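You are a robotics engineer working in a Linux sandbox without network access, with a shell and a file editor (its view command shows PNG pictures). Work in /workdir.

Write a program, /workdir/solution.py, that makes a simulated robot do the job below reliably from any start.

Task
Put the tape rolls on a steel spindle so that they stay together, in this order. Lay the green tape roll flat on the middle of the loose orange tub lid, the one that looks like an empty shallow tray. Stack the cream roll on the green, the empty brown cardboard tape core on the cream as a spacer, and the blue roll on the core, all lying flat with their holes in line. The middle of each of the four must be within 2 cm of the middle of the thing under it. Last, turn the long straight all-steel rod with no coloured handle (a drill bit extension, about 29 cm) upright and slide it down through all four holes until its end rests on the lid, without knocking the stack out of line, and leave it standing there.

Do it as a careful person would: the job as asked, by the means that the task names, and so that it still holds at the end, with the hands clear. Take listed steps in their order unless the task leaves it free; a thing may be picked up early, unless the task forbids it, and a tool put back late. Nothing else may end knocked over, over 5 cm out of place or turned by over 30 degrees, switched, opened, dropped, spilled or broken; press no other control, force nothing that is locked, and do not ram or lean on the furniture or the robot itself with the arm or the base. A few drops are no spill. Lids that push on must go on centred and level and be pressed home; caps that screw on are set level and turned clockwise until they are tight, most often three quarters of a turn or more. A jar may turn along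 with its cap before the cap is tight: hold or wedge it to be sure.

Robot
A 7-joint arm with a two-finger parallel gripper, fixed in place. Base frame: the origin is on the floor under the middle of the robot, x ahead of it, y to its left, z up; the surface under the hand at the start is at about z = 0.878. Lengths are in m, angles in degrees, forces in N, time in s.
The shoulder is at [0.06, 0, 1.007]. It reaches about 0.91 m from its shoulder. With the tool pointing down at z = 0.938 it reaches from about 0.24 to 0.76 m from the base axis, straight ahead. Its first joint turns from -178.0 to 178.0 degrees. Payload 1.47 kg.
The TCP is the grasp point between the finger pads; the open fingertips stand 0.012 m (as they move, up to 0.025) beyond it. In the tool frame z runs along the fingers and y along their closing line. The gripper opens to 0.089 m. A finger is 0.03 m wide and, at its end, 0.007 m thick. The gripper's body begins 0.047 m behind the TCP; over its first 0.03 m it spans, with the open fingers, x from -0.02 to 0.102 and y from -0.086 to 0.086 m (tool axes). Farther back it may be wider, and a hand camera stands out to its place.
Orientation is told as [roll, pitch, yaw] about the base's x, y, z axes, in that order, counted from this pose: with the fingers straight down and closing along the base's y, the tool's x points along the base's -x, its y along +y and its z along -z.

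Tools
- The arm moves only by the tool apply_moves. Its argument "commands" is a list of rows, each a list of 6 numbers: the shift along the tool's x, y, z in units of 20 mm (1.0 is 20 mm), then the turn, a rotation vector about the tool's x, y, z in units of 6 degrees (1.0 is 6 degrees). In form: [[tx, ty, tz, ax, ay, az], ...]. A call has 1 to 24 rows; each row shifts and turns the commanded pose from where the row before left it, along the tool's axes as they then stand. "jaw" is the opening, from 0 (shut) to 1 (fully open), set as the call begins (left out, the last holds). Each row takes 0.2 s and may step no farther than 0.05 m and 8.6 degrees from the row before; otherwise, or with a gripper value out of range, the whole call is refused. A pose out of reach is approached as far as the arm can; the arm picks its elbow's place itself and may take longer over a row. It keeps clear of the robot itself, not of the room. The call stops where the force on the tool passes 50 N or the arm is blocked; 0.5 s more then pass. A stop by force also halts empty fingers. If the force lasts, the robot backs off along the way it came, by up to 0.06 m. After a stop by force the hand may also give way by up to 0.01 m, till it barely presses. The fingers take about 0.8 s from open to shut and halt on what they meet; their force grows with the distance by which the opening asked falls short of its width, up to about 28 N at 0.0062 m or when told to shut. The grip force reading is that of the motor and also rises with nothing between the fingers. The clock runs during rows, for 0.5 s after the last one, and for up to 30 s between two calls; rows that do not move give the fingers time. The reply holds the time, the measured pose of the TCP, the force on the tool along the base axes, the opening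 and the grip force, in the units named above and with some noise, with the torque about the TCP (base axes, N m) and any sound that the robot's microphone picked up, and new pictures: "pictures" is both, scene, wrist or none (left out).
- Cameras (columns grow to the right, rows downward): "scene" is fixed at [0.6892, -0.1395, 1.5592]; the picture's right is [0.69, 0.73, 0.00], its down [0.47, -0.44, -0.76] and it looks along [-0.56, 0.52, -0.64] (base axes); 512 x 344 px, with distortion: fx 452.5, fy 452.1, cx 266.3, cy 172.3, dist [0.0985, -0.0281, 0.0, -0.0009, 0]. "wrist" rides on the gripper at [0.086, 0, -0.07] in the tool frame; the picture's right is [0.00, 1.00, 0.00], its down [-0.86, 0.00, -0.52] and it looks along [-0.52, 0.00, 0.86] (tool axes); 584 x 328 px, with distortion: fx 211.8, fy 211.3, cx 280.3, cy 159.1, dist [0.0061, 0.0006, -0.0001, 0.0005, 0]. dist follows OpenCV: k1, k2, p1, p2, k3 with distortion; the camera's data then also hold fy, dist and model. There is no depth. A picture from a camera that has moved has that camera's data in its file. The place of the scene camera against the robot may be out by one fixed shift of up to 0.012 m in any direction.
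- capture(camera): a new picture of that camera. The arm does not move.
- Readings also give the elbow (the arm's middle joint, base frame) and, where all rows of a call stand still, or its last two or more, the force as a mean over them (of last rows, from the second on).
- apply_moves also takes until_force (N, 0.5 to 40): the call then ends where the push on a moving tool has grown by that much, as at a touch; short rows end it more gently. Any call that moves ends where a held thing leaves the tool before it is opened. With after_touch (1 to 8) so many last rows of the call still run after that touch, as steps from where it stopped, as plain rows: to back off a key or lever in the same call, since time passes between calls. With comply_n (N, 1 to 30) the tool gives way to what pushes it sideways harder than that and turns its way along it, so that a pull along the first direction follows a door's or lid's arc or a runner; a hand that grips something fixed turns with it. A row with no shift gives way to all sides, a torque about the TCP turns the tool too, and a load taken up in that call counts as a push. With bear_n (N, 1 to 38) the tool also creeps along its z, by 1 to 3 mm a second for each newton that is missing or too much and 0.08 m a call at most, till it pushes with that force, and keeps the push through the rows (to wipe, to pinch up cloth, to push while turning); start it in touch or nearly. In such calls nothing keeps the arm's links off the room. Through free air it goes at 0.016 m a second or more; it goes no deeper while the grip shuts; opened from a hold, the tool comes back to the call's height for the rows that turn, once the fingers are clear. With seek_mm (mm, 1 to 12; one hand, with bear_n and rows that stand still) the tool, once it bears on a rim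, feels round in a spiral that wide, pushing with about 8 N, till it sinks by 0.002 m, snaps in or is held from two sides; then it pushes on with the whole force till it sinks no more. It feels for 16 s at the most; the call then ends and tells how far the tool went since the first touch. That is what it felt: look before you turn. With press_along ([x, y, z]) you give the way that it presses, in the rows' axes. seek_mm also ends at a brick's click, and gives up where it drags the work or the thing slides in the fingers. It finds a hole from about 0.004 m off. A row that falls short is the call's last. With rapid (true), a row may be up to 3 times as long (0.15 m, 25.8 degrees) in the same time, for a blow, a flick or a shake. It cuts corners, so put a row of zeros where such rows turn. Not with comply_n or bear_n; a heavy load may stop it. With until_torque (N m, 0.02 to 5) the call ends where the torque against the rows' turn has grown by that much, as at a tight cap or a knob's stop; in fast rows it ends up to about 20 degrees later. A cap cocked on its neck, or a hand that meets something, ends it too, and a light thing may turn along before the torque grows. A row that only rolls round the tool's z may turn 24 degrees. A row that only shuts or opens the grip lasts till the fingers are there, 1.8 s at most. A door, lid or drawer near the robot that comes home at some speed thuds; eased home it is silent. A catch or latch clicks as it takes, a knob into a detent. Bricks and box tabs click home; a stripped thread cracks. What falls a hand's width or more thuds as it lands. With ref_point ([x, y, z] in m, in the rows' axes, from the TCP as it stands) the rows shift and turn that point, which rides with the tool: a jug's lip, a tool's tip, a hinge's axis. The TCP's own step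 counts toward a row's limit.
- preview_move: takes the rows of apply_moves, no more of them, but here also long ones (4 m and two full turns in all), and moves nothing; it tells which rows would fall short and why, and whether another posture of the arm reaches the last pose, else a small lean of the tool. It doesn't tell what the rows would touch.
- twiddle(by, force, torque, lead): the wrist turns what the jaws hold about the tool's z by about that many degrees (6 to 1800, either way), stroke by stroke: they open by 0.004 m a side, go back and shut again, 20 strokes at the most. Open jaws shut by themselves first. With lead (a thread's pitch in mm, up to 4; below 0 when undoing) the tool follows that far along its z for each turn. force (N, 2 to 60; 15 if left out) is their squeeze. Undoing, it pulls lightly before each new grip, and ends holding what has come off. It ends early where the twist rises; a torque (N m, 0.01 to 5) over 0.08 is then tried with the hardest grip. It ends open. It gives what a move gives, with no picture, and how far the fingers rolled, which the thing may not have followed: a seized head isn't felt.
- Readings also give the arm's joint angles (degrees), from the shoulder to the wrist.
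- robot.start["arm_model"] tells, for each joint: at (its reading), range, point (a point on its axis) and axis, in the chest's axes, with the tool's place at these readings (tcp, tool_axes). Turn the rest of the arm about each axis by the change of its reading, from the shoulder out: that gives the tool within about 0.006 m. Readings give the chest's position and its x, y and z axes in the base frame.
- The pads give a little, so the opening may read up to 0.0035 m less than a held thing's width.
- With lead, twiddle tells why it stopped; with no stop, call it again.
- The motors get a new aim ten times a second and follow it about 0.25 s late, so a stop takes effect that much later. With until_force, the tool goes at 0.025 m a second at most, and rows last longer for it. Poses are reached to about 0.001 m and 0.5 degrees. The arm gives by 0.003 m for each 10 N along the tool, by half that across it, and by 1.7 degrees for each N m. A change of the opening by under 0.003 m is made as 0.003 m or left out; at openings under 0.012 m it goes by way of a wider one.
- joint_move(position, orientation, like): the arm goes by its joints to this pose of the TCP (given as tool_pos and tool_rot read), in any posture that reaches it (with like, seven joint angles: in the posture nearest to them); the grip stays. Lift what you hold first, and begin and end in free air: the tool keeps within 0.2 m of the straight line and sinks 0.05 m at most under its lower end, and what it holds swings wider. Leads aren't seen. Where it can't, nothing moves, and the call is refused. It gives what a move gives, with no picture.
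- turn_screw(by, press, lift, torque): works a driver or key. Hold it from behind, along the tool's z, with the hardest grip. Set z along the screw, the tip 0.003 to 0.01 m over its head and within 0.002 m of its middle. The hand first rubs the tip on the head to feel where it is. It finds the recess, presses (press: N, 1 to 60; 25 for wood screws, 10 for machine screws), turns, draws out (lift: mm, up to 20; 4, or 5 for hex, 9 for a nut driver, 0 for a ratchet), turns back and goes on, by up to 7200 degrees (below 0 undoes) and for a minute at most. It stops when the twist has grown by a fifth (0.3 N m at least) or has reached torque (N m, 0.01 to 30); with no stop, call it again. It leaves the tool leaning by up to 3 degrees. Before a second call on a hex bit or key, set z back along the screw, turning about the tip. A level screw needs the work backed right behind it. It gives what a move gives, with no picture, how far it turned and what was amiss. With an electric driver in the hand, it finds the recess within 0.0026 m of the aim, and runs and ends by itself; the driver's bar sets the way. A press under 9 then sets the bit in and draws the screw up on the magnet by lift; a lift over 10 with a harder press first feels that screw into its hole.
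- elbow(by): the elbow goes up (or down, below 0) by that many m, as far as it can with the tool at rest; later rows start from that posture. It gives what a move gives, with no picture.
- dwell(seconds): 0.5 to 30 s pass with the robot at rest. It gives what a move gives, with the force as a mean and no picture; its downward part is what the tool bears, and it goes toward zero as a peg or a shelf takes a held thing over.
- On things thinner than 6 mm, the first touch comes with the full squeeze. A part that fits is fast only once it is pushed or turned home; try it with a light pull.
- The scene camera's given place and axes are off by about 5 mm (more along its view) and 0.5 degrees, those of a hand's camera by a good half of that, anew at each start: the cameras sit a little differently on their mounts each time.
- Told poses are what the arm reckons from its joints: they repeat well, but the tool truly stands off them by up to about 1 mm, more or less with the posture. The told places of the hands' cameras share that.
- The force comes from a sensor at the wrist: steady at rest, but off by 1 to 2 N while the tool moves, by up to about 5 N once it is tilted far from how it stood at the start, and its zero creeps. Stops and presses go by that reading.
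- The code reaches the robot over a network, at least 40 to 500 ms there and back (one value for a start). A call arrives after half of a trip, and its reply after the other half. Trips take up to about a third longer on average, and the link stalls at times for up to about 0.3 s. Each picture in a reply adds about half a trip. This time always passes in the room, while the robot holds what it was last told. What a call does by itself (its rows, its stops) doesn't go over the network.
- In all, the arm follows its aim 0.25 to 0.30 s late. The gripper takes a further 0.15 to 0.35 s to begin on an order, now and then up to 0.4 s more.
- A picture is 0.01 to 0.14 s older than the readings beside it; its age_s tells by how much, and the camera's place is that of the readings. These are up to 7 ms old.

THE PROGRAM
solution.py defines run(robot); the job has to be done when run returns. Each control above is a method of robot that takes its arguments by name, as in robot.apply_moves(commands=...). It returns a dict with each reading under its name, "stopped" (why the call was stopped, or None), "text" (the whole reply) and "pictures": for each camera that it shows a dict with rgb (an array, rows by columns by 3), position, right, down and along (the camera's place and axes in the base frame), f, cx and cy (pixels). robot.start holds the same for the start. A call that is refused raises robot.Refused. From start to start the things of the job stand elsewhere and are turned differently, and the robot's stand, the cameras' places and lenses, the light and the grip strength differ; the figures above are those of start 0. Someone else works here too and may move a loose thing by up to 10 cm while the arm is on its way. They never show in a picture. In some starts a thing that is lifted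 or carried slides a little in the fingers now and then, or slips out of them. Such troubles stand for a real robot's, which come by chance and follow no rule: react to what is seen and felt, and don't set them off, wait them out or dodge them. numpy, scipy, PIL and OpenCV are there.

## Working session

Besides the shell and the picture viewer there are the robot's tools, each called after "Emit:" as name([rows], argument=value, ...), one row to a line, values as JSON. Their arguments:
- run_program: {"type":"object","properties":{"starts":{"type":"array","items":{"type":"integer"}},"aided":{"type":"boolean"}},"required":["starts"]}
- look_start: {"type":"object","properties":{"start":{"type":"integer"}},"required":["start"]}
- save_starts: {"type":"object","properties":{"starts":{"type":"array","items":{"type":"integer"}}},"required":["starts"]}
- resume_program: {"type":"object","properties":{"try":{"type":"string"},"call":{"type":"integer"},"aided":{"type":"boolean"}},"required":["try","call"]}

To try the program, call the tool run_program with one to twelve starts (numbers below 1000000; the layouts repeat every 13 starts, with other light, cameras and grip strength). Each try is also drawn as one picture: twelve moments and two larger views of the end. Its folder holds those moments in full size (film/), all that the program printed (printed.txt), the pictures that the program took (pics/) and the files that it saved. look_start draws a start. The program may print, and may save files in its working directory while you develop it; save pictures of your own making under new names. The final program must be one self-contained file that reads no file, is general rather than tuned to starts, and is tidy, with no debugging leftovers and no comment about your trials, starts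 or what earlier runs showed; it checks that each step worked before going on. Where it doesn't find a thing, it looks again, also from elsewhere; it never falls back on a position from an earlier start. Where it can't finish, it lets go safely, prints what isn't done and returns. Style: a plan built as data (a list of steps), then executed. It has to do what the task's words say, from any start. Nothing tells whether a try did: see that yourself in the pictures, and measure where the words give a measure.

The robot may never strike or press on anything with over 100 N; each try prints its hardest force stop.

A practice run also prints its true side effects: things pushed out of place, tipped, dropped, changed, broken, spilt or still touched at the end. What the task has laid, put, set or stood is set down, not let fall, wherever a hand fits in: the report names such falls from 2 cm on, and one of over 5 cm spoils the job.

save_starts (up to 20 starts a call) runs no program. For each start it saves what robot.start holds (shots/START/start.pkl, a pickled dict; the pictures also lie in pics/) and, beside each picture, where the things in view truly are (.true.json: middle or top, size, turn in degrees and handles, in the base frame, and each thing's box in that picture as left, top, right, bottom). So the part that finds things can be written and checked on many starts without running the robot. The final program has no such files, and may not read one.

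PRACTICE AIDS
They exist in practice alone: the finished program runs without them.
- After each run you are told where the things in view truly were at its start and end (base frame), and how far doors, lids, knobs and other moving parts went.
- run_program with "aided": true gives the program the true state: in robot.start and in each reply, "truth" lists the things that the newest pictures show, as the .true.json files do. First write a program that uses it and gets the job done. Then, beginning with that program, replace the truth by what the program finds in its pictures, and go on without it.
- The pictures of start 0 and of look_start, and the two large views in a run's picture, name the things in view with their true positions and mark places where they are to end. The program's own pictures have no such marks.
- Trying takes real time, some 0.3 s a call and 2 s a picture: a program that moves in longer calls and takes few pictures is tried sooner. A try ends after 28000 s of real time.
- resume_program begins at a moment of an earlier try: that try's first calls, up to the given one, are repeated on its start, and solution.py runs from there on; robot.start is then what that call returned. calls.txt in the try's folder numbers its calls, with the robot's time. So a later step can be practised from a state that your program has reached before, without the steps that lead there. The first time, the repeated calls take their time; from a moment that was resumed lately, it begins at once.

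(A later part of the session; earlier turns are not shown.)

Emit:
run_program(starts=[1001,1002,1003,1004,1005,1006,1007,1008,1009,1010,1011,1013])

```text
start 1001: the program ran to its end; ended at 288 s after 154 calls; force stops 0; side effects: none; picture: runs/021_start1001/film.png
truly, at the start (base frame, m): tape roll middle [0.325, 0.17, 0.916], turned 45.0 degrees; tub lid middle [0.233, 0.29, 0.903], turned 135.0 degrees; tape roll middle [0.123, 0.369, 0.909], turned 53.0 degrees; spent tape roll middle [0.419, 0.277, 0.916], turned 45.0 degrees; tape roll middle [0.488, 0.431, 0.922], turned 45.0 degrees; drill bit extension middle [0.309, 0.448, 0.904], turned 22.0 degrees; nail set middle [0.569, 0.336, 0.905], turned -17.0 degrees; spare cabinet panel middle [0.398, 0.504, 0.888], turned 44.0 degrees; water bottle cap middle [0.033, 0.459, 1.095], turned 65.0 degrees; hose swivel middle [0.612, 0.4, 0.913], turned 25.0 degrees; nut driver middle [0.587, 0.495, 0.908], turned 31.0 degrees; water bottle middle [0.034, 0.458, 0.992], turned 65.0 degrees; spray bottle trigger middle [0.687, 0.131, 0.982], turned to -0.0 degrees (shut 0.0, open 24.0); small mixing paddle middle [0.119, 0.542, 0.909], turned -39.0 degrees; spray gun extension middle [0.648, 0.507, 0.919], turned 33.0 degrees
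truly, at the end (base frame, m): tape roll middle [0.237, 0.288, 0.927], turned 91.0 degrees; tub lid middle [0.235, 0.29, 0.903], turned 134.0 degrees; tape roll middle [0.239, 0.286, 0.957], turned 107.0 degrees; spent tape roll middle [0.24, 0.285, 0.987], turned 56.0 degrees; tape roll middle [0.242, 0.284, 1.029], turned -1.0 degrees; drill bit extension middle [0.242, 0.284, 1.046], turned -139.0 degrees; nail set middle [0.569, 0.336, 0.905], turned -17.0 degrees; spray bottle trigger middle [0.687, 0.131, 0.982], turned to -0.0 degrees (shut 0.0, open 24.0); sandpaper pack middle [0.571, -0.006, 0.882], turned 43.0 degrees; hose swivel middle [0.612, 0.4, 0.913], turned 25.0 degrees; spare cabinet panel middle [0.398, 0.504, 0.888], turned 44.0 degrees; nut driver middle [0.587, 0.495, 0.908], turned 31.0 degrees; spray bottle middle [0.719, 0.14, 0.887], turned -165.0 degrees; water bottle cap middle [0.033, 0.459, 1.095], turned 65.0 degrees
truly, parts that move: spray bottle trigger turns from 0 (shut) to 24 (open) degrees: -0 at the start, -0 to -0 on the way, -0 at the end
Done.

start 1002: the program ran to its end; ended at 253 s after 136 calls; force stops 0; side effects: none; picture: runs/021_start1002/film.png
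truly, at the start (base frame, m): tape roll middle [0.361, 0.205, 0.916], turned 45.0 degrees; tub lid middle [0.269, 0.325, 0.903], turned 135.0 degrees; tape roll middle [0.188, 0.44, 0.909], turned -140.0 degrees; spent tape roll middle [0.455, 0.313, 0.916], turned 45.0 degrees; tape roll middle [0.523, 0.467, 0.922], turned 45.0 degrees; drill bit extension middle [0.344, 0.484, 0.904], turned 22.0 degrees; water bottle cap middle [0.069, 0.494, 1.095], turned 65.0 degrees; water bottle middle [0.069, 0.494, 0.992], turned 65.0 degrees; small mixing paddle middle [0.154, 0.578, 0.909], turned -39.0 degrees; half sandpaper sheet middle [0.011, 0.675, 0.975], its own corners [[0.011, 0.568, 0.975], [0.114, 0.704, 0.975], [0.01, 0.782, 0.976], [-0.092, 0.647, 0.975]], 100% lying open; patch compound tub middle [0.018, 0.682, 0.926], turned 49.0 degrees
truly, at the end (base frame, m): tape roll middle [0.27, 0.326, 0.927], turned 67.0 degrees; tub lid middle [0.269, 0.327, 0.903], turned 135.0 degrees; tape roll middle [0.272, 0.326, 0.957], turned 173.0 degrees; spent tape roll middle [0.273, 0.326, 0.987], turned 56.0 degrees; tape roll middle [0.273, 0.326, 1.029], turned 57.0 degrees; drill bit extension middle [0.272, 0.329, 1.046], turned -124.0 degrees; nail set middle [0.605, 0.371, 0.905], turned -17.0 degrees; sandpaper pack middle [0.607, 0.03, 0.882], turned 43.0 degrees; hose swivel middle [0.647, 0.435, 0.913], turned 25.0 degrees; spare cabinet panel middle [0.434, 0.539, 0.888], turned 44.0 degrees; nut driver middle [0.622, 0.53, 0.908], turned 31.0 degrees; spray bottle middle [0.755, 0.175, 0.887], turned -165.0 degrees; water bottle cap middle [0.069, 0.494, 1.095], turned 65.0 degrees
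truly, parts that move: spray bottle trigger turns from 0 (shut) to 24 (open) degrees: -0 at the start, -0 to -0 on the way, -0 at the end
Done.

start 1003: the program ran to its end; ended at 272 s after 135 calls; force stops 0; side effects: none; picture: runs/021_start1003/film.png
truly, at the start (base frame, m): tape roll middle [0.431, 0.205, 0.916], turned 45.0 degrees; tub lid middle [0.304, 0.28, 0.903], turned 136.0 degrees; tape roll middle [0.219, 0.417, 0.909], turned 45.0 degrees; spent tape roll middle [0.525, 0.313, 0.916], turned 45.0 degrees; tape roll middle [0.594, 0.467, 0.922], turned 45.0 degrees; drill bit extension middle [0.415, 0.484, 0.904], turned 22.0 degrees; water bottle middle [0.14, 0.494, 0.992], turned 65.0 degrees; spare cabinet panel middle [0.504, 0.539, 0.888], turned 44.0 degrees; nail set middle [0.675, 0.371, 0.905], turned -17.0 degrees; small mixing paddle middle [0.225, 0.578, 0.909], turned -39.0 degrees; hose swivel middle [0.718, 0.435, 0.913], turned 25.0 degrees; nut driver middle [0.693, 0.53, 0.908], turned 31.0 degrees
truly, at the end (base frame, m): tape roll middle [0.302, 0.277, 0.927], turned 55.0 degrees; tub lid middle [0.304, 0.28, 0.903], turned 136.0 degrees; tape roll middle [0.305, 0.277, 0.957], turned 21.0 degrees; spent tape roll middle [0.306, 0.276, 0.987], turned 60.0 degrees; tape roll middle [0.306, 0.274, 1.029], turned 44.0 degrees; drill bit extension middle [0.307, 0.274, 1.046], turned -132.0 degrees; nail set middle [0.675, 0.371, 0.905], turned -17.0 degrees; hose swivel middle [0.718, 0.435, 0.913], turned 25.0 degrees; spare cabinet panel middle [0.504, 0.539, 0.888], turned 44.0 degrees
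truly, parts that move: spray bottle trigger turns from 0 (shut) to 24 (open) degrees: -0 at the start, -0 to -0 on the way, -0 at the end; grey caulking gun trigger turns from 0 (shut) to 26 (open) degrees: -0 at the start, -0 to -0 on the way, -0 at the end
Done.

start 1004: the program ran to its end; ended at 275 s after 135 calls; force stops 0; side effects: none; picture: runs/021_start1004/film.png
truly, at the start (base frame, m): tape roll middle [0.396, 0.24, 0.916], turned 45.0 degrees; tub lid middle [0.304, 0.361, 0.903], turned 135.0 degrees; tape roll middle [0.17, 0.413, 0.909], turned 138.0 degrees; spent tape roll middle [0.49, 0.348, 0.916], turned 45.0 degrees; tape roll middle [0.559, 0.502, 0.922], turned 45.0 degrees; drill bit extension middle [0.38, 0.519, 0.904], turned 22.0 degrees; water bottle cap middle [0.104, 0.529, 1.095], turned 65.0 degrees; nail set middle [0.64, 0.406, 0.905], turned -17.0 degrees; water bottle middle [0.104, 0.529, 0.992], turned 65.0 degrees; spare cabinet panel middle [0.469, 0.575, 0.888], turned 44.0 degrees; hose swivel middle [0.682, 0.47, 0.913], turned 25.0 degrees; spray bottle trigger middle [0.758, 0.202, 0.982], turned to -0.0 degrees (shut 0.0, open 24.0); sandpaper pack middle [0.642, 0.065, 0.882], turned 43.0 degrees; small mixing paddle middle [0.189, 0.613, 0.909], turned -39.0 degrees
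truly, at the end (base frame, m): tape roll middle [0.304, 0.361, 0.927], turned 79.0 degrees; tub lid middle [0.304, 0.361, 0.903], turned 135.0 degrees; tape roll middle [0.306, 0.361, 0.957], turned -166.0 degrees; spent tape roll middle [0.306, 0.363, 0.987], turned 55.0 degrees; tape roll middle [0.305, 0.363, 1.029], turned 57.0 degrees; drill bit extension middle [0.304, 0.361, 1.046], turned -139.0 degrees; nail set middle [0.64, 0.407, 0.905], turned -17.0 degrees; spray bottle trigger middle [0.758, 0.202, 0.982], turned to -0.0 degrees (shut 0.0, open 24.0); sandpaper pack middle [0.642, 0.065, 0.882], turned 43.0 degrees; hose swivel middle [0.682, 0.47, 0.913], turned 25.0 degrees; spare cabinet panel middle [0.469, 0.575, 0.888], turned 44.0 degrees; nut driver middle [0.658, 0.566, 0.908], turned 31.0 degrees; spray bottle middle [0.79, 0.211, 0.887], turned -165.0 degrees; water bottle cap middle [0.104, 0.53, 1.095], turned 65.0 degrees
truly, parts that move: spray bottle trigger turns from 0 (shut) to 24 (open) degrees: -0 at the start, -0 to -0 on the way, -0 at the end; grey caulking gun trigger turns from 0 (shut) to 26 (open) degrees: -0 at the start, -0 to -0 on the way, -0 at the end
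Done.

start 1005: the program ran to its end; ended at 257 s after 135 calls; force stops 0; side effects: none; picture: runs/021_start1005/film.png
truly, at the start (base frame, m): tape roll middle [0.431, 0.205, 0.916], turned 45.0 degrees; tub lid middle [0.339, 0.325, 0.903], turned 135.0 degrees; tape roll middle [0.219, 0.417, 0.909], turned 45.0 degrees; spent tape roll middle [0.542, 0.29, 0.916], turned -37.0 degrees; tape roll middle [0.594, 0.467, 0.922], turned 45.0 degrees; drill bit extension middle [0.415, 0.484, 0.904], turned 22.0 degrees; water bottle middle [0.14, 0.494, 0.992], turned 65.0 degrees; small mixing paddle middle [0.225, 0.578, 0.909], turned -39.0 degrees; spare cabinet panel middle [0.504, 0.539, 0.888], turned 44.0 degrees; half sandpaper sheet middle [0.081, 0.675, 0.975], its own corners [[0.082, 0.568, 0.975], [0.185, 0.704, 0.975], [0.081, 0.782, 0.976], [-0.022, 0.647, 0.975]], 100% lying open; patch compound tub middle [0.089, 0.682, 0.926], turned 49.0 degrees; spray wand middle [0.453, 0.748, 0.915], turned 13.0 degrees; nail set middle [0.675, 0.371, 0.905], turned -17.0 degrees; nut driver middle [0.693, 0.53, 0.908], turned 31.0 degrees
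truly, at the end (base frame, m): tape roll middle [0.339, 0.325, 0.927], turned 58.0 degrees; tub lid middle [0.339, 0.326, 0.903], turned 135.0 degrees; tape roll middle [0.339, 0.325, 0.957], turned 66.0 degrees; spent tape roll middle [0.342, 0.326, 0.987], turned -18.0 degrees; tape roll middle [0.341, 0.325, 1.029], turned 44.0 degrees; drill bit extension middle [0.343, 0.325, 1.046], turned -131.0 degrees; nail set middle [0.675, 0.371, 0.905], turned -17.0 degrees; sandpaper pack middle [0.677, 0.03, 0.882], turned 43.0 degrees; hose swivel middle [0.718, 0.435, 0.913], turned 25.0 degrees; spare cabinet panel middle [0.504, 0.539, 0.888], turned 44.0 degrees; nut driver middle [0.693, 0.53, 0.908], turned 31.0 degrees; water bottle cap middle [0.14, 0.494, 1.095], turned 65.0 degrees
truly, parts that move: spray bottle trigger turns from 0 (shut) to 24 (open) degrees: -0 at the start, -0 to -0 on the way, -0 at the end; grey caulking gun trigger turns from 0 (shut) to 26 (open) degrees: -0 at the start, -0 to -0 on the way, -0 at the end
Done.

start 1006: the program ran to its end; ended at 305 s after 135 calls; force stops 0; side effects: none; picture: runs/021_start1006/film.png
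truly, at the start (base frame, m): tape roll middle [0.431, 0.205, 0.916], turned 45.0 degrees; tub lid middle [0.339, 0.325, 0.903], turned 135.0 degrees; tape roll middle [0.219, 0.417, 0.909], turned 45.0 degrees; spent tape roll middle [0.56, 0.29, 0.916], turned -151.0 degrees; tape roll middle [0.594, 0.467, 0.922], turned 45.0 degrees; drill bit extension middle [0.415, 0.484, 0.904], turned 22.0 degrees; water bottle cap middle [0.139, 0.494, 1.095], turned 65.0 degrees; water bottle middle [0.14, 0.494, 0.992], turned 65.0 degrees; small mixing paddle middle [0.225, 0.578, 0.909], turned -39.0 degrees; spare cabinet panel middle [0.504, 0.54, 0.888], turned 44.0 degrees; nail set middle [0.675, 0.371, 0.905], turned -17.0 degrees
truly, at the end (base frame, m): tape roll middle [0.339, 0.325, 0.927], turned 55.0 degrees; tub lid middle [0.34, 0.326, 0.903], turned 135.0 degrees; tape roll middle [0.342, 0.322, 0.957], turned 55.0 degrees; spent tape roll middle [0.342, 0.322, 0.987], turned -140.0 degrees; tape roll middle [0.343, 0.321, 1.029], turned 43.0 degrees; drill bit extension middle [0.343, 0.322, 1.046], turned -132.0 degrees; nail set middle [0.675, 0.371, 0.905], turned -17.0 degrees; sandpaper pack middle [0.677, 0.03, 0.882], turned 43.0 degrees; hose swivel middle [0.718, 0.435, 0.913], turned 25.0 degrees; spare cabinet panel middle [0.504, 0.54, 0.888], turned 44.0 degrees; nut driver middle [0.693, 0.53, 0.908], turned 31.0 degrees; water bottle cap middle [0.139, 0.494, 1.095], turned 65.0 degrees
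truly, parts that move: spray bottle trigger turns from 0 (shut) to 24 (open) degrees: -0 at the start, -0 to -0 on the way, -0 at the end
Done.

start 1007: the program ran to its end; ended at 255 s after 134 calls; force stops 0; side effects: none; picture: runs/021_start1007/film.png
truly, at the start (base frame, m): tape roll middle [0.396, 0.17, 0.916], turned 45.0 degrees; tub lid middle [0.304, 0.29, 0.903], turned 135.0 degrees; tape roll middle [0.155, 0.339, 0.909], turned 46.0 degrees; spent tape roll middle [0.49, 0.277, 0.916], turned 45.0 degrees; tape roll middle [0.559, 0.431, 0.922], turned 45.0 degrees; drill bit extension middle [0.38, 0.448, 0.904], turned 22.0 degrees; nail set middle [0.64, 0.336, 0.905], turned -17.0 degrees; hose swivel middle [0.682, 0.399, 0.913], turned 25.0 degrees; spray bottle trigger middle [0.758, 0.131, 0.982], turned to -0.0 degrees (shut 0.0, open 24.0); spare cabinet panel middle [0.469, 0.504, 0.888], turned 44.0 degrees; nut driver middle [0.658, 0.495, 0.908], turned 31.0 degrees; sandpaper pack middle [0.642, -0.006, 0.882], turned 43.0 degrees; spray gun extension middle [0.719, 0.507, 0.919], turned 33.0 degrees; water bottle cap middle [0.104, 0.459, 1.095], turned 65.0 degrees
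truly, at the end (base frame, m): tape roll middle [0.305, 0.287, 0.927], turned 78.0 degrees; tub lid middle [0.305, 0.291, 0.903], turned 135.0 degrees; tape roll middle [0.307, 0.285, 0.957], turned 114.0 degrees; spent tape roll middle [0.308, 0.285, 0.987], turned 52.0 degrees; tape roll middle [0.304, 0.286, 1.029], turned 56.0 degrees; drill bit extension middle [0.303, 0.286, 1.046], turned -131.0 degrees; nail set middle [0.64, 0.336, 0.905], turned -17.0 degrees; spray bottle trigger middle [0.758, 0.131, 0.982], turned to -0.0 degrees (shut 0.0, open 24.0); sandpaper pack middle [0.642, -0.006, 0.882], turned 43.0 degrees; hose swivel middle [0.682, 0.399, 0.913], turned 25.0 degrees; spare cabinet panel middle [0.469, 0.504, 0.888], turned 44.0 degrees; nut driver middle [0.658, 0.495, 0.908], turned 31.0 degrees; water bottle cap middle [0.104, 0.459, 1.095], turned 65.0 degrees
truly, parts that move: spray bottle trigger turns from 0 (shut) to 24 (open) degrees: -0 at the start, -0 to -0 on the way, -0 at the end
Done.

start 1008: the program ran to its end; ended at 253 s after 136 calls; force stops 0; side effects: none; picture: runs/021_start1008/film.png
truly, at the start (base frame, m): tape roll middle [0.396, 0.099, 0.916], turned 45.0 degrees; tub lid middle [0.304, 0.219, 0.903], turned 135.0 degrees; tape roll middle [0.206, 0.317, 0.909], turned -133.0 degrees; spent tape roll middle [0.49, 0.207, 0.916], turned 45.0 degrees; tape roll middle [0.559, 0.361, 0.922], turned 45.0 degrees; drill bit extension middle [0.38, 0.378, 0.904], turned 22.0 degrees; spray bottle trigger middle [0.758, 0.06, 0.982], turned to -0.0 degrees (shut 0.0, open 24.0); sandpaper pack middle [0.642, -0.077, 0.882], turned 43.0 degrees; nail set middle [0.64, 0.265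, 0.905], turned -17.0 degrees; hose swivel middle [0.682, 0.329, 0.913], turned 25.0 degrees; spare cabinet panel middle [0.469, 0.433, 0.888], turned 44.0 degrees; spray bottle middle [0.79, 0.069, 0.887], turned -165.0 degrees
truly, at the end (base frame, m): tape roll middle [0.304, 0.223, 0.927], turned -90.0 degrees; tub lid middle [0.304, 0.22, 0.903], turned 135.0 degrees; tape roll middle [0.302, 0.224, 0.957], turned -152.0 degrees; spent tape roll middle [0.3, 0.227, 0.987], turned 59.0 degrees; tape roll middle [0.299, 0.229, 1.029], turned 47.0 degrees; drill bit extension middle [0.3, 0.228, 1.046], turned -136.0 degrees; nail set middle [0.64, 0.265, 0.905], turned -17.0 degrees; sandpaper pack middle [0.642, -0.077, 0.882], turned 43.0 degrees; spray bottle trigger middle [0.758, 0.06, 0.982], turned to -0.0 degrees (shut 0.0, open 24.0); hose swivel middle [0.682, 0.329, 0.913], turned 25.0 degrees; spare cabinet panel middle [0.469, 0.433, 0.888], turned 44.0 degrees; water bottle cap middle [0.104, 0.388, 1.095], turned 65.0 degrees
truly, parts that move: spray bottle trigger turns from 0 (shut) to 24 (open) degrees: -0 at the start, -0 to -0 on the way, -0 at the end
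Done.

start 1009: the program ran to its end; ended at 259 s after 136 calls; force stops 0; side effects: none; picture: runs/021_start1009/film.png
truly, at the start (base frame, m): tape roll middle [0.325, 0.17, 0.916], turned 45.0 degrees; tub lid middle [0.191, 0.272, 0.903], turned 131.0 degrees; tape roll middle [0.113, 0.382, 0.909], turned 45.0 degrees; spent tape roll middle [0.419, 0.277, 0.916], turned 45.0 degrees; tape roll middle [0.488, 0.431, 0.922], turned 45.0 degrees; drill bit extension middle [0.309, 0.448, 0.904], turned 22.0 degrees; water bottle cap middle [0.033, 0.459, 1.095], turned 65.0 degrees; water bottle middle [0.034, 0.458, 0.992], turned 65.0 degrees; small mixing paddle middle [0.119, 0.542, 0.909], turned -39.0 degrees; spare cabinet panel middle [0.398, 0.504, 0.888], turned 44.0 degrees; nail set middle [0.569, 0.336, 0.905], turned -17.0 degrees; half sandpaper sheet middle [-0.025, 0.64, 0.975], its own corners [[-0.024, 0.533, 0.975], [0.078, 0.669, 0.975], [-0.025, 0.747, 0.976], [-0.128, 0.611, 0.975]], 100% lying open; spray wand middle [0.347, 0.713, 0.915], turned 13.0 degrees; nut driver middle [0.587, 0.495, 0.908], turned 31.0 degrees; hose swivel middle [0.612, 0.399, 0.913], turned 25.0 degrees; patch compound tub middle [-0.018, 0.647, 0.926], turned 49.0 degrees
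truly, at the end (base frame, m): tape roll middle [0.19, 0.271, 0.927], turned 55.0 degrees; tub lid middle [0.192, 0.273, 0.903], turned 131.0 degrees; tape roll middle [0.189, 0.269, 0.957], turned 35.0 degrees; spent tape roll middle [0.187, 0.267, 0.987], turned 167.0 degrees; tape roll middle [0.187, 0.265, 1.029], turned 0.0 degrees; drill bit extension middle [0.188, 0.265, 1.046], turned -131.0 degrees; sandpaper pack middle [0.571, -0.006, 0.882], turned 43.0 degrees; spare cabinet panel middle [0.398, 0.504, 0.888], turned 44.0 degrees; water bottle cap middle [0.033, 0.459, 1.095], turned 65.0 degrees; nut driver middle [0.587, 0.495, 0.908], turned 31.0 degrees; water bottle middle [0.034, 0.459, 0.992], turned 65.0 degrees
truly, parts that move: spray bottle trigger turns from 0 (shut) to 24 (open) degrees: -0 at the start, -0 to -0 on the way, -0 at the end
Done.

start 1010: the program ran to its end; ended at 296 s after 135 calls; force stops 0; side effects: none; picture: runs/021_start1010/film.png
truly, at the start (base frame, m): tape roll middle [0.325, 0.17, 0.916], turned 45.0 degrees; tub lid middle [0.204, 0.272, 0.903], turned -34.0 degrees; tape roll middle [0.113, 0.382, 0.909], turned 45.0 degrees; spent tape roll middle [0.419, 0.277, 0.916], turned 45.0 degrees; tape roll middle [0.488, 0.431, 0.922], turned 45.0 degrees; drill bit extension middle [0.309, 0.448, 0.904], turned 22.0 degrees; spare cabinet panel middle [0.398, 0.504, 0.888], turned 44.0 degrees; nail set middle [0.569, 0.336, 0.905], turned -17.0 degrees; hose swivel middle [0.612, 0.399, 0.913], turned 25.0 degrees; nut driver middle [0.587, 0.495, 0.908], turned 31.0 degrees; water bottle cap middle [0.033, 0.459, 1.095], turned 65.0 degrees; small mixing paddle middle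 [0.119, 0.542, 0.909], turned -39.0 degrees; water bottle middle [0.034, 0.458, 0.992], turned 65.0 degrees; spray gun extension middle [0.648, 0.507, 0.919], turned 33.0 degrees; spray wand middle [0.347, 0.713, 0.915], turned 13.0 degrees; pry bar middle [0.542, 0.638, 0.915], turned -27.0 degrees
truly, at the end (base frame, m): tape roll middle [0.205, 0.27, 0.927], turned 53.0 degrees; tub lid middle [0.204, 0.272, 0.903], turned -34.0 degrees; tape roll middle [0.206, 0.268, 0.957], turned 67.0 degrees; spent tape roll middle [0.207, 0.268, 0.987], turned 53.0 degrees; tape roll middle [0.207, 0.265, 1.029], turned 47.0 degrees; drill bit extension middle [0.207, 0.266, 1.046], turned -134.0 degrees; hose swivel middle [0.612, 0.4, 0.913], turned 25.0 degrees; spare cabinet panel middle [0.398, 0.504, 0.888], turned 44.0 degrees; nut driver middle [0.587, 0.495, 0.908], turned 31.0 degrees; water bottle cap middle [0.033, 0.459, 1.095], turned 65.0 degrees
truly, parts that move: spray bottle trigger turns from 0 (shut) to 24 (open) degrees: -0 at the start, -0 to -0 on the way, -0 at the end
Done.

start 1011: the program ran to its end; ended at 276 s after 154 calls; force stops 0; side effects: none; picture: runs/021_start1011/film.png
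truly, at the start (base frame, m): tape roll middle [0.431, 0.134, 0.916], turned 45.0 degrees; tub lid middle [0.307, 0.204, 0.903], turned -44.0 degrees; tape roll middle [0.219, 0.346, 0.909], turned 45.0 degrees; spent tape roll middle [0.525, 0.242, 0.916], turned 45.0 degrees; tape roll middle [0.594, 0.396, 0.922], turned 45.0 degrees; drill bit extension middle [0.415, 0.413, 0.904], turned 22.0 degrees; sandpaper pack middle [0.677, -0.041, 0.882], turned 43.0 degrees; spray bottle trigger middle [0.793, 0.096, 0.982], turned to -0.0 degrees (shut 0.0, open 24.0); sandpaper scrap middle [0.759, -0.196, 0.879], its own corners [[0.76, -0.244, 0.878], [0.806, -0.198, 0.878], [0.757, -0.148, 0.878], [0.711, -0.194, 0.878]], 100% lying open
truly, at the end (base frame, m): tape roll middle [0.31, 0.205, 0.927], turned -179.0 degrees; tub lid middle [0.309, 0.205, 0.903], turned -42.0 degrees; tape roll middle [0.311, 0.204, 0.957], turned 22.0 degrees; spent tape roll middle [0.313, 0.205, 0.987], turned 92.0 degrees; tape roll middle [0.314, 0.205, 1.029], turned 46.0 degrees; drill bit extension middle [0.313, 0.207, 1.046], turned -141.0 degrees; sandpaper pack middle [0.677, -0.041, 0.882], turned 43.0 degrees; nail set middle [0.675, 0.3, 0.905], turned -17.0 degrees
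truly, parts that move: spray bottle trigger turns from 0 (shut) to 24 (open) degrees: -0 at the start, -0 to -0 on the way, -0 at the end
Done.

start 1013: the program ran to its end; ended at 268 s after 134 calls; force stops 0; side effects: none; picture: runs/021_start1013/film.png
truly, at the start (base frame, m): tape roll middle [0.457, 0.107, 0.916], turned 142.0 degrees; tub lid middle [0.339, 0.255, 0.903], turned 135.0 degrees; tape roll middle [0.219, 0.346, 0.909], turned 45.0 degrees; spent tape roll middle [0.525, 0.242, 0.916], turned 45.0 degrees; tape roll middle [0.594, 0.396, 0.922], turned 45.0 degrees; drill bit extension middle [0.415, 0.413, 0.904], turned 22.0 degrees; water bottle cap middle [0.14, 0.423, 1.095], turned 65.0 degrees; water bottle middle [0.14, 0.423, 0.992], turned 65.0 degrees; small mixing paddle middle [0.225, 0.507, 0.909], turned -39.0 degrees; half sandpaper sheet middle [0.081, 0.605, 0.975], its own corners [[0.082, 0.498, 0.975], [0.185, 0.633, 0.975], [0.081, 0.712, 0.976], [-0.022, 0.576, 0.975]], 100% lying open; patch compound tub middle [0.089, 0.612, 0.926], turned 49.0 degrees; spare cabinet panel middle [0.504, 0.469, 0.888], turned 44.0 degrees
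truly, at the end (base frame, m): tape roll middle [0.34, 0.256, 0.927], turned -138.0 degrees; tub lid middle [0.34, 0.255, 0.903], turned 135.0 degrees; tape roll middle [0.34, 0.255, 0.957], turned 68.0 degrees; spent tape roll middle [0.339, 0.254, 0.987], turned 57.0 degrees; tape roll middle [0.338, 0.253, 1.029], turned 45.0 degrees; drill bit extension middle [0.337, 0.253, 1.046], turned -138.0 degrees; nail set middle [0.675, 0.3, 0.905], turned -17.0 degrees; sandpaper pack middle [0.677, -0.041, 0.882], turned 43.0 degrees; spray bottle trigger middle [0.793, 0.096, 0.982], turned to -0.0 degrees (shut 0.0, open 24.0); hose swivel middle [0.718, 0.364, 0.913], turned 25.0 degrees; spare cabinet panel middle [0.504, 0.469, 0.888], turned 44.0 degrees; water bottle cap middle [0.14, 0.423, 1.095], turned 65.0 degrees
truly, parts that move: spray bottle trigger turns from 0 (shut) to 24 (open) degrees: -0 at the start, -0 to -0 on the way, -0 at the end
Done.
```

Emit:
run_program(starts=[52417,83106,140229,271828,314159,404040,577215,618033,707106,866025,912345,987654])

```text
start 52417: the program ran to its end; ended at 264 s after 134 calls; force stops 0; side effects: none; picture: runs/022_start52417/film.png
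truly, at the start (base frame, m): tape roll middle [0.361, 0.205, 0.916], turned 45.0 degrees; tub lid middle [0.269, 0.325, 0.903], turned 135.0 degrees; tape roll middle [0.188, 0.44, 0.909], turned -140.0 degrees; spent tape roll middle [0.454, 0.313, 0.916], turned 45.0 degrees; tape roll middle [0.523, 0.467, 0.922], turned 45.0 degrees; drill bit extension middle [0.344, 0.484, 0.904], turned 22.0 degrees; water bottle cap middle [0.069, 0.494, 1.095], turned 65.0 degrees; water bottle middle [0.069, 0.494, 0.992], turned 65.0 degrees; half sandpaper sheet middle [0.011, 0.675, 0.975], its own corners [[0.011, 0.568, 0.975], [0.114, 0.704, 0.975], [0.01, 0.782, 0.976], [-0.092, 0.647, 0.975]], 100% lying open; small mixing paddle middle [0.154, 0.578, 0.909], turned -39.0 degrees; patch compound tub middle [0.018, 0.682, 0.926], turned 49.0 degrees
truly, at the end (base frame, m): tape roll middle [0.268, 0.323, 0.927], turned 55.0 degrees; tub lid middle [0.269, 0.326, 0.903], turned 135.0 degrees; tape roll middle [0.269, 0.322, 0.957], turned 173.0 degrees; spent tape roll middle [0.272, 0.324, 0.987], turned 56.0 degrees; tape roll middle [0.271, 0.323, 1.029], turned 56.0 degrees; drill bit extension middle [0.27, 0.322, 1.046], turned -138.0 degrees; nail set middle [0.605, 0.371, 0.905], turned -17.0 degrees; hose swivel middle [0.647, 0.435, 0.913], turned 25.0 degrees; spare cabinet panel middle [0.433, 0.54, 0.888], turned 44.0 degrees; nut driver middle [0.622, 0.53, 0.908], turned 31.0 degrees; water bottle cap middle [0.069, 0.494, 1.095], turned 65.0 degrees
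truly, parts that move: spray bottle trigger turns from 0 (shut) to 24 (open) degrees: -0 at the start, -0 to -0 on the way, -0 at the end; grey caulking gun trigger turns from 0 (shut) to 26 (open) degrees: -0 at the start, -0 to -0 on the way, -0 at the end
Done.

start 83106: the program ran to its end; ended at 253 s after 134 calls; force stops 0; side effects: none; picture: runs/022_start83106/film.png
truly, at the start (base frame, m): tape roll middle [0.431, 0.134, 0.916], turned 45.0 degrees; tub lid middle [0.307, 0.204, 0.903], turned -44.0 degrees; tape roll middle [0.219, 0.346, 0.909], turned 45.0 degrees; spent tape roll middle [0.525, 0.242, 0.916], turned 45.0 degrees; tape roll middle [0.594, 0.396, 0.922], turned 45.0 degrees; drill bit extension middle [0.415, 0.413, 0.904], turned 22.0 degrees; sandpaper pack middle [0.677, -0.041, 0.882], turned 43.0 degrees
truly, at the end (base frame, m): tape roll middle [0.307, 0.202, 0.927], turned 65.0 degrees; tub lid middle [0.307, 0.204, 0.903], turned -44.0 degrees; tape roll middle [0.31, 0.2, 0.957], turned 22.0 degrees; spent tape roll middle [0.311, 0.198, 0.987], turned 33.0 degrees; tape roll middle [0.31, 0.196, 1.029], turned 45.0 degrees; drill bit extension middle [0.31, 0.196, 1.046], turned -142.0 degrees; sandpaper pack middle [0.677, -0.041, 0.882], turned 43.0 degrees; spray bottle trigger middle [0.793, 0.096, 0.982], turned to -0.0 degrees (shut 0.0, open 24.0); nail set middle [0.675, 0.301, 0.905], turned -17.0 degrees
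truly, parts that move: spray bottle trigger turns from 0 (shut) to 24 (open) degrees: -0 at the start, -0 to -0 on the way, -0 at the end
Done.

start 140229: the program ran to its end; ended at 273 s after 155 calls; force stops 0; side effects: none; picture: runs/022_start140229/film.png
truly, at the start (base frame, m): tape roll middle [0.396, 0.17, 0.916], turned 45.0 degrees; tub lid middle [0.304, 0.29, 0.903], turned 135.0 degrees; tape roll middle [0.162, 0.34, 0.909], turned -54.0 degrees; spent tape roll middle [0.49, 0.277, 0.916], turned 45.0 degrees; tape roll middle [0.559, 0.431, 0.922], turned 45.0 degrees; drill bit extension middle [0.38, 0.448, 0.904], turned 22.0 degrees; water bottle cap middle [0.104, 0.459, 1.095], turned 65.0 degrees; water bottle middle [0.104, 0.458, 0.992], turned 65.0 degrees; small mixing paddle middle [0.189, 0.542, 0.909], turned -39.0 degrees; half sandpaper sheet middle [0.046, 0.64, 0.975], its own corners [[0.047, 0.533, 0.975], [0.149, 0.669, 0.975], [0.045, 0.747, 0.976], [-0.057, 0.611, 0.975]], 100% lying open; spare cabinet panel middle [0.469, 0.504, 0.888], turned 44.0 degrees; patch compound tub middle [0.053, 0.647, 0.926], turned 49.0 degrees
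truly, at the end (base frame, m): tape roll middle [0.306, 0.287, 0.927], turned 88.0 degrees; tub lid middle [0.306, 0.288, 0.903], turned 134.0 degrees; tape roll middle [0.307, 0.287, 0.957], turned 1.0 degrees; spent tape roll middle [0.308, 0.291, 0.987], turned 55.0 degrees; tape roll middle [0.307, 0.291, 1.029], turned 58.0 degrees; drill bit extension middle [0.308, 0.291, 1.046], turned -131.0 degrees; nail set middle [0.64, 0.336, 0.905], turned -17.0 degrees; spray bottle trigger middle [0.758, 0.131, 0.982], turned to -0.0 degrees (shut 0.0, open 24.0); sandpaper pack middle [0.642, -0.006, 0.882], turned 43.0 degrees; hose swivel middle [0.682, 0.4, 0.913], turned 25.0 degrees; spare cabinet panel middle [0.469, 0.504, 0.888], turned 44.0 degrees; nut driver middle [0.658, 0.495, 0.908], turned 31.0 degrees
truly, parts that move: spray bottle trigger turns from 0 (shut) to 24 (open) degrees: -0 at the start, -0 to -0 on the way, -0 at the end
Done.

start 271828: the program ran to its end; ended at 317 s after 176 calls; force stops 0; side effects: none; picture: runs/022_start271828/film.png
truly, at the start (base frame, m): tape roll middle [0.396, 0.17, 0.916], turned 45.0 degrees; tub lid middle [0.304, 0.29, 0.903], turned 135.0 degrees; tape roll middle [0.162, 0.34, 0.909], turned -54.0 degrees; spent tape roll middle [0.49, 0.277, 0.916], turned 45.0 degrees; tape roll middle [0.559, 0.431, 0.922], turned 45.0 degrees; drill bit extension middle [0.38, 0.448, 0.904], turned 22.0 degrees; water bottle cap middle [0.104, 0.459, 1.095], turned 65.0 degrees; water bottle middle [0.104, 0.458, 0.992], turned 65.0 degrees; half sandpaper sheet middle [0.046, 0.64, 0.975], its own corners [[0.047, 0.533, 0.975], [0.149, 0.669, 0.975], [0.045, 0.747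, 0.976], [-0.057, 0.611, 0.975]], 100% lying open; small mixing paddle middle [0.189, 0.542, 0.909], turned -39.0 degrees; patch compound tub middle [0.053, 0.647, 0.926], turned 49.0 degrees
truly, at the end (base frame, m): tape roll middle [0.311, 0.288, 0.923], turned 102.0 degrees; tub lid middle [0.308, 0.289, 0.903], turned 132.0 degrees; tape roll middle [0.313, 0.287, 0.954], turned 1.0 degrees; spent tape roll middle [0.315, 0.288, 0.984], turned 53.0 degrees; tape roll middle [0.316, 0.287, 1.026], turned 58.0 degrees; drill bit extension middle [0.315, 0.288, 1.046], turned -132.0 degrees; nail set middle [0.64, 0.336, 0.905], turned -17.0 degrees; spray bottle trigger middle [0.758, 0.131, 0.982], turned to -0.0 degrees (shut 0.0, open 24.0); sandpaper pack middle [0.642, -0.006, 0.882], turned 43.0 degrees; hose swivel middle [0.682, 0.399, 0.913], turned 25.0 degrees; spare cabinet panel middle [0.469, 0.504, 0.888], turned 44.0 degrees; nut driver middle [0.658, 0.495, 0.908], turned 31.0 degrees
truly, parts that move: spray bottle trigger turns from 0 (shut) to 24 (open) degrees: -0 at the start, -0 to -0 on the way, -0 at the end
Done.

start 314159: the program ran to its end; ended at 296 s after 155 calls; force stops 0; side effects: none; picture: runs/022_start314159/film.png
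truly, at the start (base frame, m): tape roll middle [0.361, 0.205, 0.916], turned 45.0 degrees; tub lid middle [0.269, 0.325, 0.903], turned 135.0 degrees; tape roll middle [0.188, 0.44, 0.909], turned -140.0 degrees; spent tape roll middle [0.455, 0.313, 0.916], turned 45.0 degrees; tape roll middle [0.523, 0.467, 0.922], turned 45.0 degrees; drill bit extension middle [0.344, 0.484, 0.904], turned 22.0 degrees; water bottle cap middle [0.069, 0.494, 1.095], turned 65.0 degrees; water bottle middle [0.069, 0.494, 0.992], turned 65.0 degrees; small mixing paddle middle [0.154, 0.578, 0.909], turned -39.0 degrees; half sandpaper sheet middle [0.011, 0.675, 0.975], its own corners [[0.011, 0.568, 0.975], [0.114, 0.704, 0.975], [0.01, 0.782, 0.976], [-0.092, 0.647, 0.975]], 100% lying open; spare cabinet panel middle [0.434, 0.539, 0.888], turned 44.0 degrees; patch compound tub middle [0.018, 0.682, 0.926], turned 49.0 degrees
truly, at the end (base frame, m): tape roll middle [0.272, 0.321, 0.927], turned 88.0 degrees; tub lid middle [0.271, 0.323, 0.903], turned 133.0 degrees; tape roll middle [0.276, 0.32, 0.957], turned -176.0 degrees; spent tape roll middle [0.275, 0.32, 0.987], turned 52.0 degrees; tape roll middle [0.275, 0.32, 1.029], turned 56.0 degrees; drill bit extension middle [0.277, 0.318, 1.046], turned -139.0 degrees; nail set middle [0.605, 0.371, 0.905], turned -17.0 degrees; hose swivel middle [0.647, 0.435, 0.913], turned 25.0 degrees; spare cabinet panel middle [0.434, 0.539, 0.888], turned 44.0 degrees; nut driver middle [0.622, 0.53, 0.908], turned 31.0 degrees
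truly, parts that move: spray bottle trigger turns from 0 (shut) to 24 (open) degrees: -0 at the start, -0 to -0 on the way, -0 at the end
Done.

start 404040: the program ran to its end; ended at 305 s after 154 calls; force stops 0; side effects: none; picture: runs/022_start404040/film.png
truly, at the start (base frame, m): tape roll middle [0.325, 0.17, 0.916], turned 45.0 degrees; tub lid middle [0.233, 0.29, 0.903], turned 135.0 degrees; tape roll middle [0.123, 0.369, 0.909], turned 53.0 degrees; spent tape roll middle [0.419, 0.277, 0.916], turned 45.0 degrees; tape roll middle [0.488, 0.431, 0.922], turned 45.0 degrees; drill bit extension middle [0.309, 0.448, 0.904], turned 22.0 degrees; water bottle cap middle [0.033, 0.459, 1.095], turned 65.0 degrees; water bottle middle [0.034, 0.458, 0.992], turned 65.0 degrees; half sandpaper sheet middle [-0.025, 0.64, 0.975], its own corners [[-0.024, 0.533, 0.975], [0.078, 0.669, 0.975], [-0.025, 0.747, 0.976], [-0.128, 0.611, 0.975]], 100% lying open; small mixing paddle middle [0.119, 0.542, 0.909], turned -39.0 degrees; patch compound tub middle [-0.018, 0.647, 0.926], turned 49.0 degrees; spare cabinet panel middle [0.398, 0.504, 0.888], turned 44.0 degrees
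truly, at the end (base frame, m): tape roll middle [0.237, 0.287, 0.927], turned 92.0 degrees; tub lid middle [0.235, 0.288, 0.903], turned 136.0 degrees; tape roll middle [0.24, 0.286, 0.957], turned 86.0 degrees; spent tape roll middle [0.24, 0.283, 0.987], turned 57.0 degrees; tape roll middle [0.24, 0.28, 1.029], turned 11.0 degrees; drill bit extension middle [0.24, 0.281, 1.046], turned -124.0 degrees; nail set middle [0.569, 0.336, 0.905], turned -17.0 degrees; sandpaper pack middle [0.571, -0.006, 0.882], turned 43.0 degrees; hose swivel middle [0.612, 0.399, 0.913], turned 25.0 degrees; spare cabinet panel middle [0.398, 0.504, 0.888], turned 44.0 degrees; nut driver middle [0.587, 0.495, 0.908], turned 31.0 degrees
truly, parts that move: spray bottle trigger turns from 0 (shut) to 24 (open) degrees: -0 at the start, -0 to -0 on the way, -0 at the end
Done.

start 577215: the program ran to its end; ended at 277 s after 135 calls; force stops 0; side effects: none; picture: runs/022_start577215/film.png
truly, at the start (base frame, m): tape roll middle [0.431, 0.205, 0.916], turned 45.0 degrees; tub lid middle [0.304, 0.28, 0.903], turned 136.0 degrees; tape roll middle [0.219, 0.417, 0.909], turned 45.0 degrees; spent tape roll middle [0.525, 0.313, 0.916], turned 45.0 degrees; tape roll middle [0.594, 0.467, 0.922], turned 45.0 degrees; drill bit extension middle [0.415, 0.484, 0.904], turned 22.0 degrees; sandpaper pack middle [0.677, 0.03, 0.882], turned 43.0 degrees; nail set middle [0.675, 0.371, 0.905], turned -17.0 degrees; water bottle cap middle [0.14, 0.494, 1.095], turned 65.0 degrees; spray bottle trigger middle [0.793, 0.167, 0.982], turned to -0.0 degrees (shut 0.0, open 24.0); water bottle middle [0.14, 0.494, 0.992], turned 65.0 degrees
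truly, at the end (base frame, m): tape roll middle [0.305, 0.281, 0.927], turned 56.0 degrees; tub lid middle [0.305, 0.281, 0.903], turned 136.0 degrees; tape roll middle [0.307, 0.281, 0.957], turned 21.0 degrees; spent tape roll middle [0.307, 0.282, 0.987], turned 56.0 degrees; tape roll middle [0.307, 0.282, 1.029], turned 44.0 degrees; drill bit extension middle [0.308, 0.281, 1.046], turned -131.0 degrees; sandpaper pack middle [0.677, 0.03, 0.882], turned 43.0 degrees; nail set middle [0.675, 0.371, 0.905], turned -17.0 degrees; spray bottle trigger middle [0.793, 0.167, 0.982], turned to -0.0 degrees (shut 0.0, open 24.0); hose swivel middle [0.718, 0.435, 0.913], turned 25.0 degrees; spare cabinet panel middle [0.504, 0.539, 0.888], turned 44.0 degrees
truly, parts that move: spray bottle trigger turns from 0 (shut) to 24 (open) degrees: -0 at the start, -0 to -0 on the way, -0 at the end; grey caulking gun trigger turns from 0 (shut) to 26 (open) degrees: -0 at the start, -0 to -0 on the way, -0 at the end
Done.

start 618033: the program ran to its end; ended at 265 s after 135 calls; force stops 0; side effects: none; picture: runs/022_start618033/film.png
truly, at the start (base frame, m): tape roll middle [0.325, 0.17, 0.916], turned 45.0 degrees; tub lid middle [0.233, 0.29, 0.903], turned 135.0 degrees; tape roll middle [0.123, 0.369, 0.909], turned 53.0 degrees; spent tape roll middle [0.419, 0.277, 0.916], turned 45.0 degrees; tape roll middle [0.488, 0.431, 0.922], turned 45.0 degrees; drill bit extension middle [0.309, 0.448, 0.904], turned 22.0 degrees; water bottle cap middle [0.033, 0.459, 1.095], turned 65.0 degrees; water bottle middle [0.034, 0.458, 0.992], turned 65.0 degrees; half sandpaper sheet middle [-0.025, 0.64, 0.975], its own corners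 [[-0.024, 0.533, 0.975], [0.078, 0.669, 0.975], [-0.025, 0.747, 0.976], [-0.128, 0.611, 0.975]], 100% lying open; small mixing paddle middle [0.119, 0.542, 0.909], turned -39.0 degrees; patch compound tub middle [-0.018, 0.647, 0.926], turned 49.0 degrees
truly, at the end (base frame, m): tape roll middle [0.231, 0.289, 0.927], turned 55.0 degrees; tub lid middle [0.234, 0.291, 0.903], turned 135.0 degrees; tape roll middle [0.234, 0.289, 0.957], turned 108.0 degrees; spent tape roll middle [0.236, 0.289, 0.987], turned 78.0 degrees; tape roll middle [0.235, 0.287, 1.029], turned 0.0 degrees; drill bit extension middle [0.234, 0.287, 1.046], turned -137.0 degrees; nail set middle [0.569, 0.336, 0.905], turned -17.0 degrees; spray bottle trigger middle [0.687, 0.131, 0.982], turned to -0.0 degrees (shut 0.0, open 24.0); sandpaper pack middle [0.571, -0.006, 0.882], turned 43.0 degrees; hose swivel middle [0.612, 0.399, 0.913], turned 25.0 degrees; spare cabinet panel middle [0.398, 0.504, 0.888], turned 44.0 degrees; nut driver middle [0.587, 0.495, 0.908], turned 31.0 degrees; spray bottle middle [0.72, 0.14, 0.887], turned -165.0 degrees; water bottle cap middle [0.033, 0.459, 1.095], turned 65.0 degrees; spray gun extension middle [0.648, 0.507, 0.919], turned 33.0 degrees
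truly, parts that move: spray bottle trigger turns from 0 (shut) to 24 (open) degrees: -0 at the start, -0 to -0 on the way, -0 at the end
Done.

start 707106: the program ran to its end; ended at 326 s after 154 calls; force stops 0; side effects: none; picture: runs/022_start707106/film.png
truly, at the start (base frame, m): tape roll middle [0.431, 0.134, 0.916], turned 45.0 degrees; tub lid middle [0.307, 0.204, 0.903], turned -44.0 degrees; tape roll middle [0.219, 0.347, 0.909], turned 45.0 degrees; spent tape roll middle [0.525, 0.242, 0.916], turned 45.0 degrees; tape roll middle [0.594, 0.396, 0.922], turned 45.0 degrees; drill bit extension middle [0.415, 0.413, 0.904], turned 22.0 degrees; water bottle cap middle [0.139, 0.423, 1.095], turned 65.0 degrees; water bottle middle [0.14, 0.423, 0.992], turned 65.0 degrees; small mixing paddle middle [0.225, 0.507, 0.909], turned -39.0 degrees; half sandpaper sheet middle [0.081, 0.605, 0.975], its own corners [[0.082, 0.498, 0.975], [0.184, 0.633, 0.975], [0.081, 0.712, 0.976], [-0.022, 0.576, 0.975]], 100% lying open; spare cabinet panel middle [0.504, 0.469, 0.888], turned 44.0 degrees; patch compound tub middle [0.088, 0.612, 0.926], turned 49.0 degrees
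truly, at the end (base frame, m): tape roll middle [0.313, 0.204, 0.927], turned 93.0 degrees; tub lid middle [0.309, 0.204, 0.903], turned -45.0 degrees; tape roll middle [0.315, 0.203, 0.957], turned 22.0 degrees; spent tape roll middle [0.314, 0.201, 0.987], turned 43.0 degrees; tape roll middle [0.314, 0.2, 1.029], turned 44.0 degrees; drill bit extension middle [0.314, 0.201, 1.046], turned -142.0 degrees; nail set middle [0.675, 0.301, 0.905], turned -17.0 degrees
truly, parts that move: spray bottle trigger turns from 0 (shut) to 24 (open) degrees: -0 at the start, -0 to -0 on the way, -0 at the end; grey caulking gun trigger turns from 0 (shut) to 26 (open) degrees: -0 at the start, -0 to -0 on the way, -0 at the end
Done.

start 866025: the program ran to its end; ended at 280 s after 135 calls; force stops 0; side effects: none; picture: runs/022_start866025/film.png
truly, at the start (base frame, m): tape roll middle [0.431, 0.205, 0.916], turned 45.0 degrees; tub lid middle [0.339, 0.325, 0.903], turned 135.0 degrees; tape roll middle [0.219, 0.417, 0.909], turned 45.0 degrees; spent tape roll middle [0.542, 0.29, 0.916], turned -37.0 degrees; tape roll middle [0.594, 0.467, 0.922], turned 45.0 degrees; drill bit extension middle [0.415, 0.484, 0.904], turned 22.0 degrees; water bottle cap middle [0.14, 0.494, 1.095], turned 65.0 degrees; water bottle middle [0.14, 0.494, 0.992], turned 65.0 degrees; small mixing paddle middle [0.225, 0.578, 0.909], turned -39.0 degrees; half sandpaper sheet middle [0.081, 0.675, 0.975], its own corners [[0.082, 0.568, 0.975], [0.185, 0.704, 0.975], [0.081, 0.782, 0.976], [-0.022, 0.647, 0.975]], 100% lying open; patch compound tub middle [0.089, 0.682, 0.926], turned 49.0 degrees
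truly, at the end (base frame, m): tape roll middle [0.341, 0.325, 0.927], turned 56.0 degrees; tub lid middle [0.34, 0.326, 0.903], turned 135.0 degrees; tape roll middle [0.343, 0.325, 0.957], turned 56.0 degrees; spent tape roll middle [0.344, 0.326, 0.987], turned -27.0 degrees; tape roll middle [0.343, 0.325, 1.029], turned 45.0 degrees; drill bit extension middle [0.345, 0.325, 1.046], turned -131.0 degrees; nail set middle [0.675, 0.371, 0.905], turned -17.0 degrees; hose swivel middle [0.718, 0.435, 0.913], turned 25.0 degrees; spare cabinet panel middle [0.504, 0.539, 0.888], turned 44.0 degrees; nut driver middle [0.693, 0.53, 0.908], turned 31.0 degrees; water bottle cap middle [0.14, 0.494, 1.095], turned 65.0 degrees
truly, parts that move: spray bottle trigger turns from 0 (shut) to 24 (open) degrees: -0 at the start, -0 to -0 on the way, -0 at the end; grey caulking gun trigger turns from 0 (shut) to 26 (open) degrees: -0 at the start, -0 to -0 on the way, -0 at the end
Done.

start 912345: the program ran to its end; ended at 253 s after 135 calls; force stops 0; side effects: none; picture: runs/022_start912345/film.png
truly, at the start (base frame, m): tape roll middle [0.431, 0.205, 0.916], turned 45.0 degrees; tub lid middle [0.339, 0.325, 0.903], turned 135.0 degrees; tape roll middle [0.219, 0.417, 0.909], turned 45.0 degrees; spent tape roll middle [0.56, 0.29, 0.916], turned -151.0 degrees; tape roll middle [0.594, 0.467, 0.922], turned 45.0 degrees; drill bit extension middle [0.415, 0.484, 0.904], turned 22.0 degrees; water bottle cap middle [0.139, 0.494, 1.095], turned 65.0 degrees; water bottle middle [0.14, 0.494, 0.992], turned 65.0 degrees; nail set middle [0.675, 0.371, 0.905], turned -17.0 degrees
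truly, at the end (base frame, m): tape roll middle [0.34, 0.324, 0.927], turned 55.0 degrees; tub lid middle [0.34, 0.327, 0.903], turned 135.0 degrees; tape roll middle [0.343, 0.323, 0.957], turned 54.0 degrees; spent tape roll middle [0.345, 0.324, 0.987], turned -140.0 degrees; tape roll middle [0.346, 0.321, 1.029], turned 43.0 degrees; drill bit extension middle [0.346, 0.32, 1.046], turned -132.0 degrees; nail set middle [0.675, 0.371, 0.905], turned -17.0 degrees; spray bottle trigger middle [0.793, 0.167, 0.982], turned to -0.0 degrees (shut 0.0, open 24.0); sandpaper pack middle [0.677, 0.03, 0.882], turned 43.0 degrees; hose swivel middle [0.718, 0.435, 0.913], turned 25.0 degrees; spare cabinet panel middle [0.504, 0.54, 0.888], turned 44.0 degrees; nut driver middle [0.693, 0.531, 0.908], turned 31.0 degrees; water bottle cap middle [0.139, 0.494, 1.095], turned 65.0 degrees
truly, parts that move: spray bottle trigger turns from 0 (shut) to 24 (open) degrees: -0 at the start, -0 to -0 on the way, -0 at the end; grey caulking gun trigger turns from 0 (shut) to 26 (open) degrees: -0 at the start, -0 to -0 on the way, -0 at the end
Done.

start 987654: the program ran to its end; ended at 265 s after 134 calls; force stops 0; side effects: none; picture: runs/022_start987654/film.png
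truly, at the start (base frame, m): tape roll middle [0.431, 0.205, 0.916], turned 45.0 degrees; tub lid middle [0.339, 0.325, 0.903], turned 135.0 degrees; tape roll middle [0.219, 0.417, 0.909], turned 45.0 degrees; spent tape roll middle [0.56, 0.29, 0.916], turned -151.0 degrees; tape roll middle [0.594, 0.467, 0.922], turned 45.0 degrees; drill bit extension middle [0.415, 0.484, 0.904], turned 22.0 degrees; nail set middle [0.675, 0.371, 0.905], turned -17.0 degrees; spray bottle trigger middle [0.793, 0.167, 0.982], turned to -0.0 degrees (shut 0.0, open 24.0); spare cabinet panel middle [0.504, 0.539, 0.888], turned 44.0 degrees; hose swivel middle [0.718, 0.435, 0.913], turned 25.0 degrees; sandpaper pack middle [0.677, 0.03, 0.882], turned 43.0 degrees; water bottle cap middle [0.14, 0.494, 1.095], turned 65.0 degrees; nut driver middle [0.693, 0.53, 0.908], turned 31.0 degrees; water bottle middle [0.14, 0.494, 0.992], turned 65.0 degrees
truly, at the end (base frame, m): tape roll middle [0.34, 0.325, 0.927], turned 55.0 degrees; tub lid middle [0.341, 0.326, 0.903], turned 135.0 degrees; tape roll middle [0.342, 0.325, 0.957], turned 67.0 degrees; spent tape roll middle [0.343, 0.324, 0.987], turned -131.0 degrees; tape roll middle [0.341, 0.323, 1.029], turned 45.0 degrees; drill bit extension middle [0.34, 0.322, 1.046], turned -132.0 degrees; nail set middle [0.675, 0.371, 0.905], turned -17.0 degrees; spray bottle trigger middle [0.793, 0.167, 0.982], turned to -0.0 degrees (shut 0.0, open 24.0); sandpaper pack middle [0.677, 0.03, 0.882], turned 43.0 degrees; hose swivel middle [0.718, 0.435, 0.913], turned 25.0 degrees; spare cabinet panel middle [0.504, 0.539, 0.888], turned 44.0 degrees; nut driver middle [0.693, 0.53, 0.908], turned 31.0 degrees;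 water bottle cap middle [0.14, 0.494, 1.095], turned 65.0 degrees
truly, parts that move: spray bottle trigger turns from 0 (shut) to 24 (open) degrees: -0 at the start, -0 to -0 on the way, -0 at the end
Done.
```

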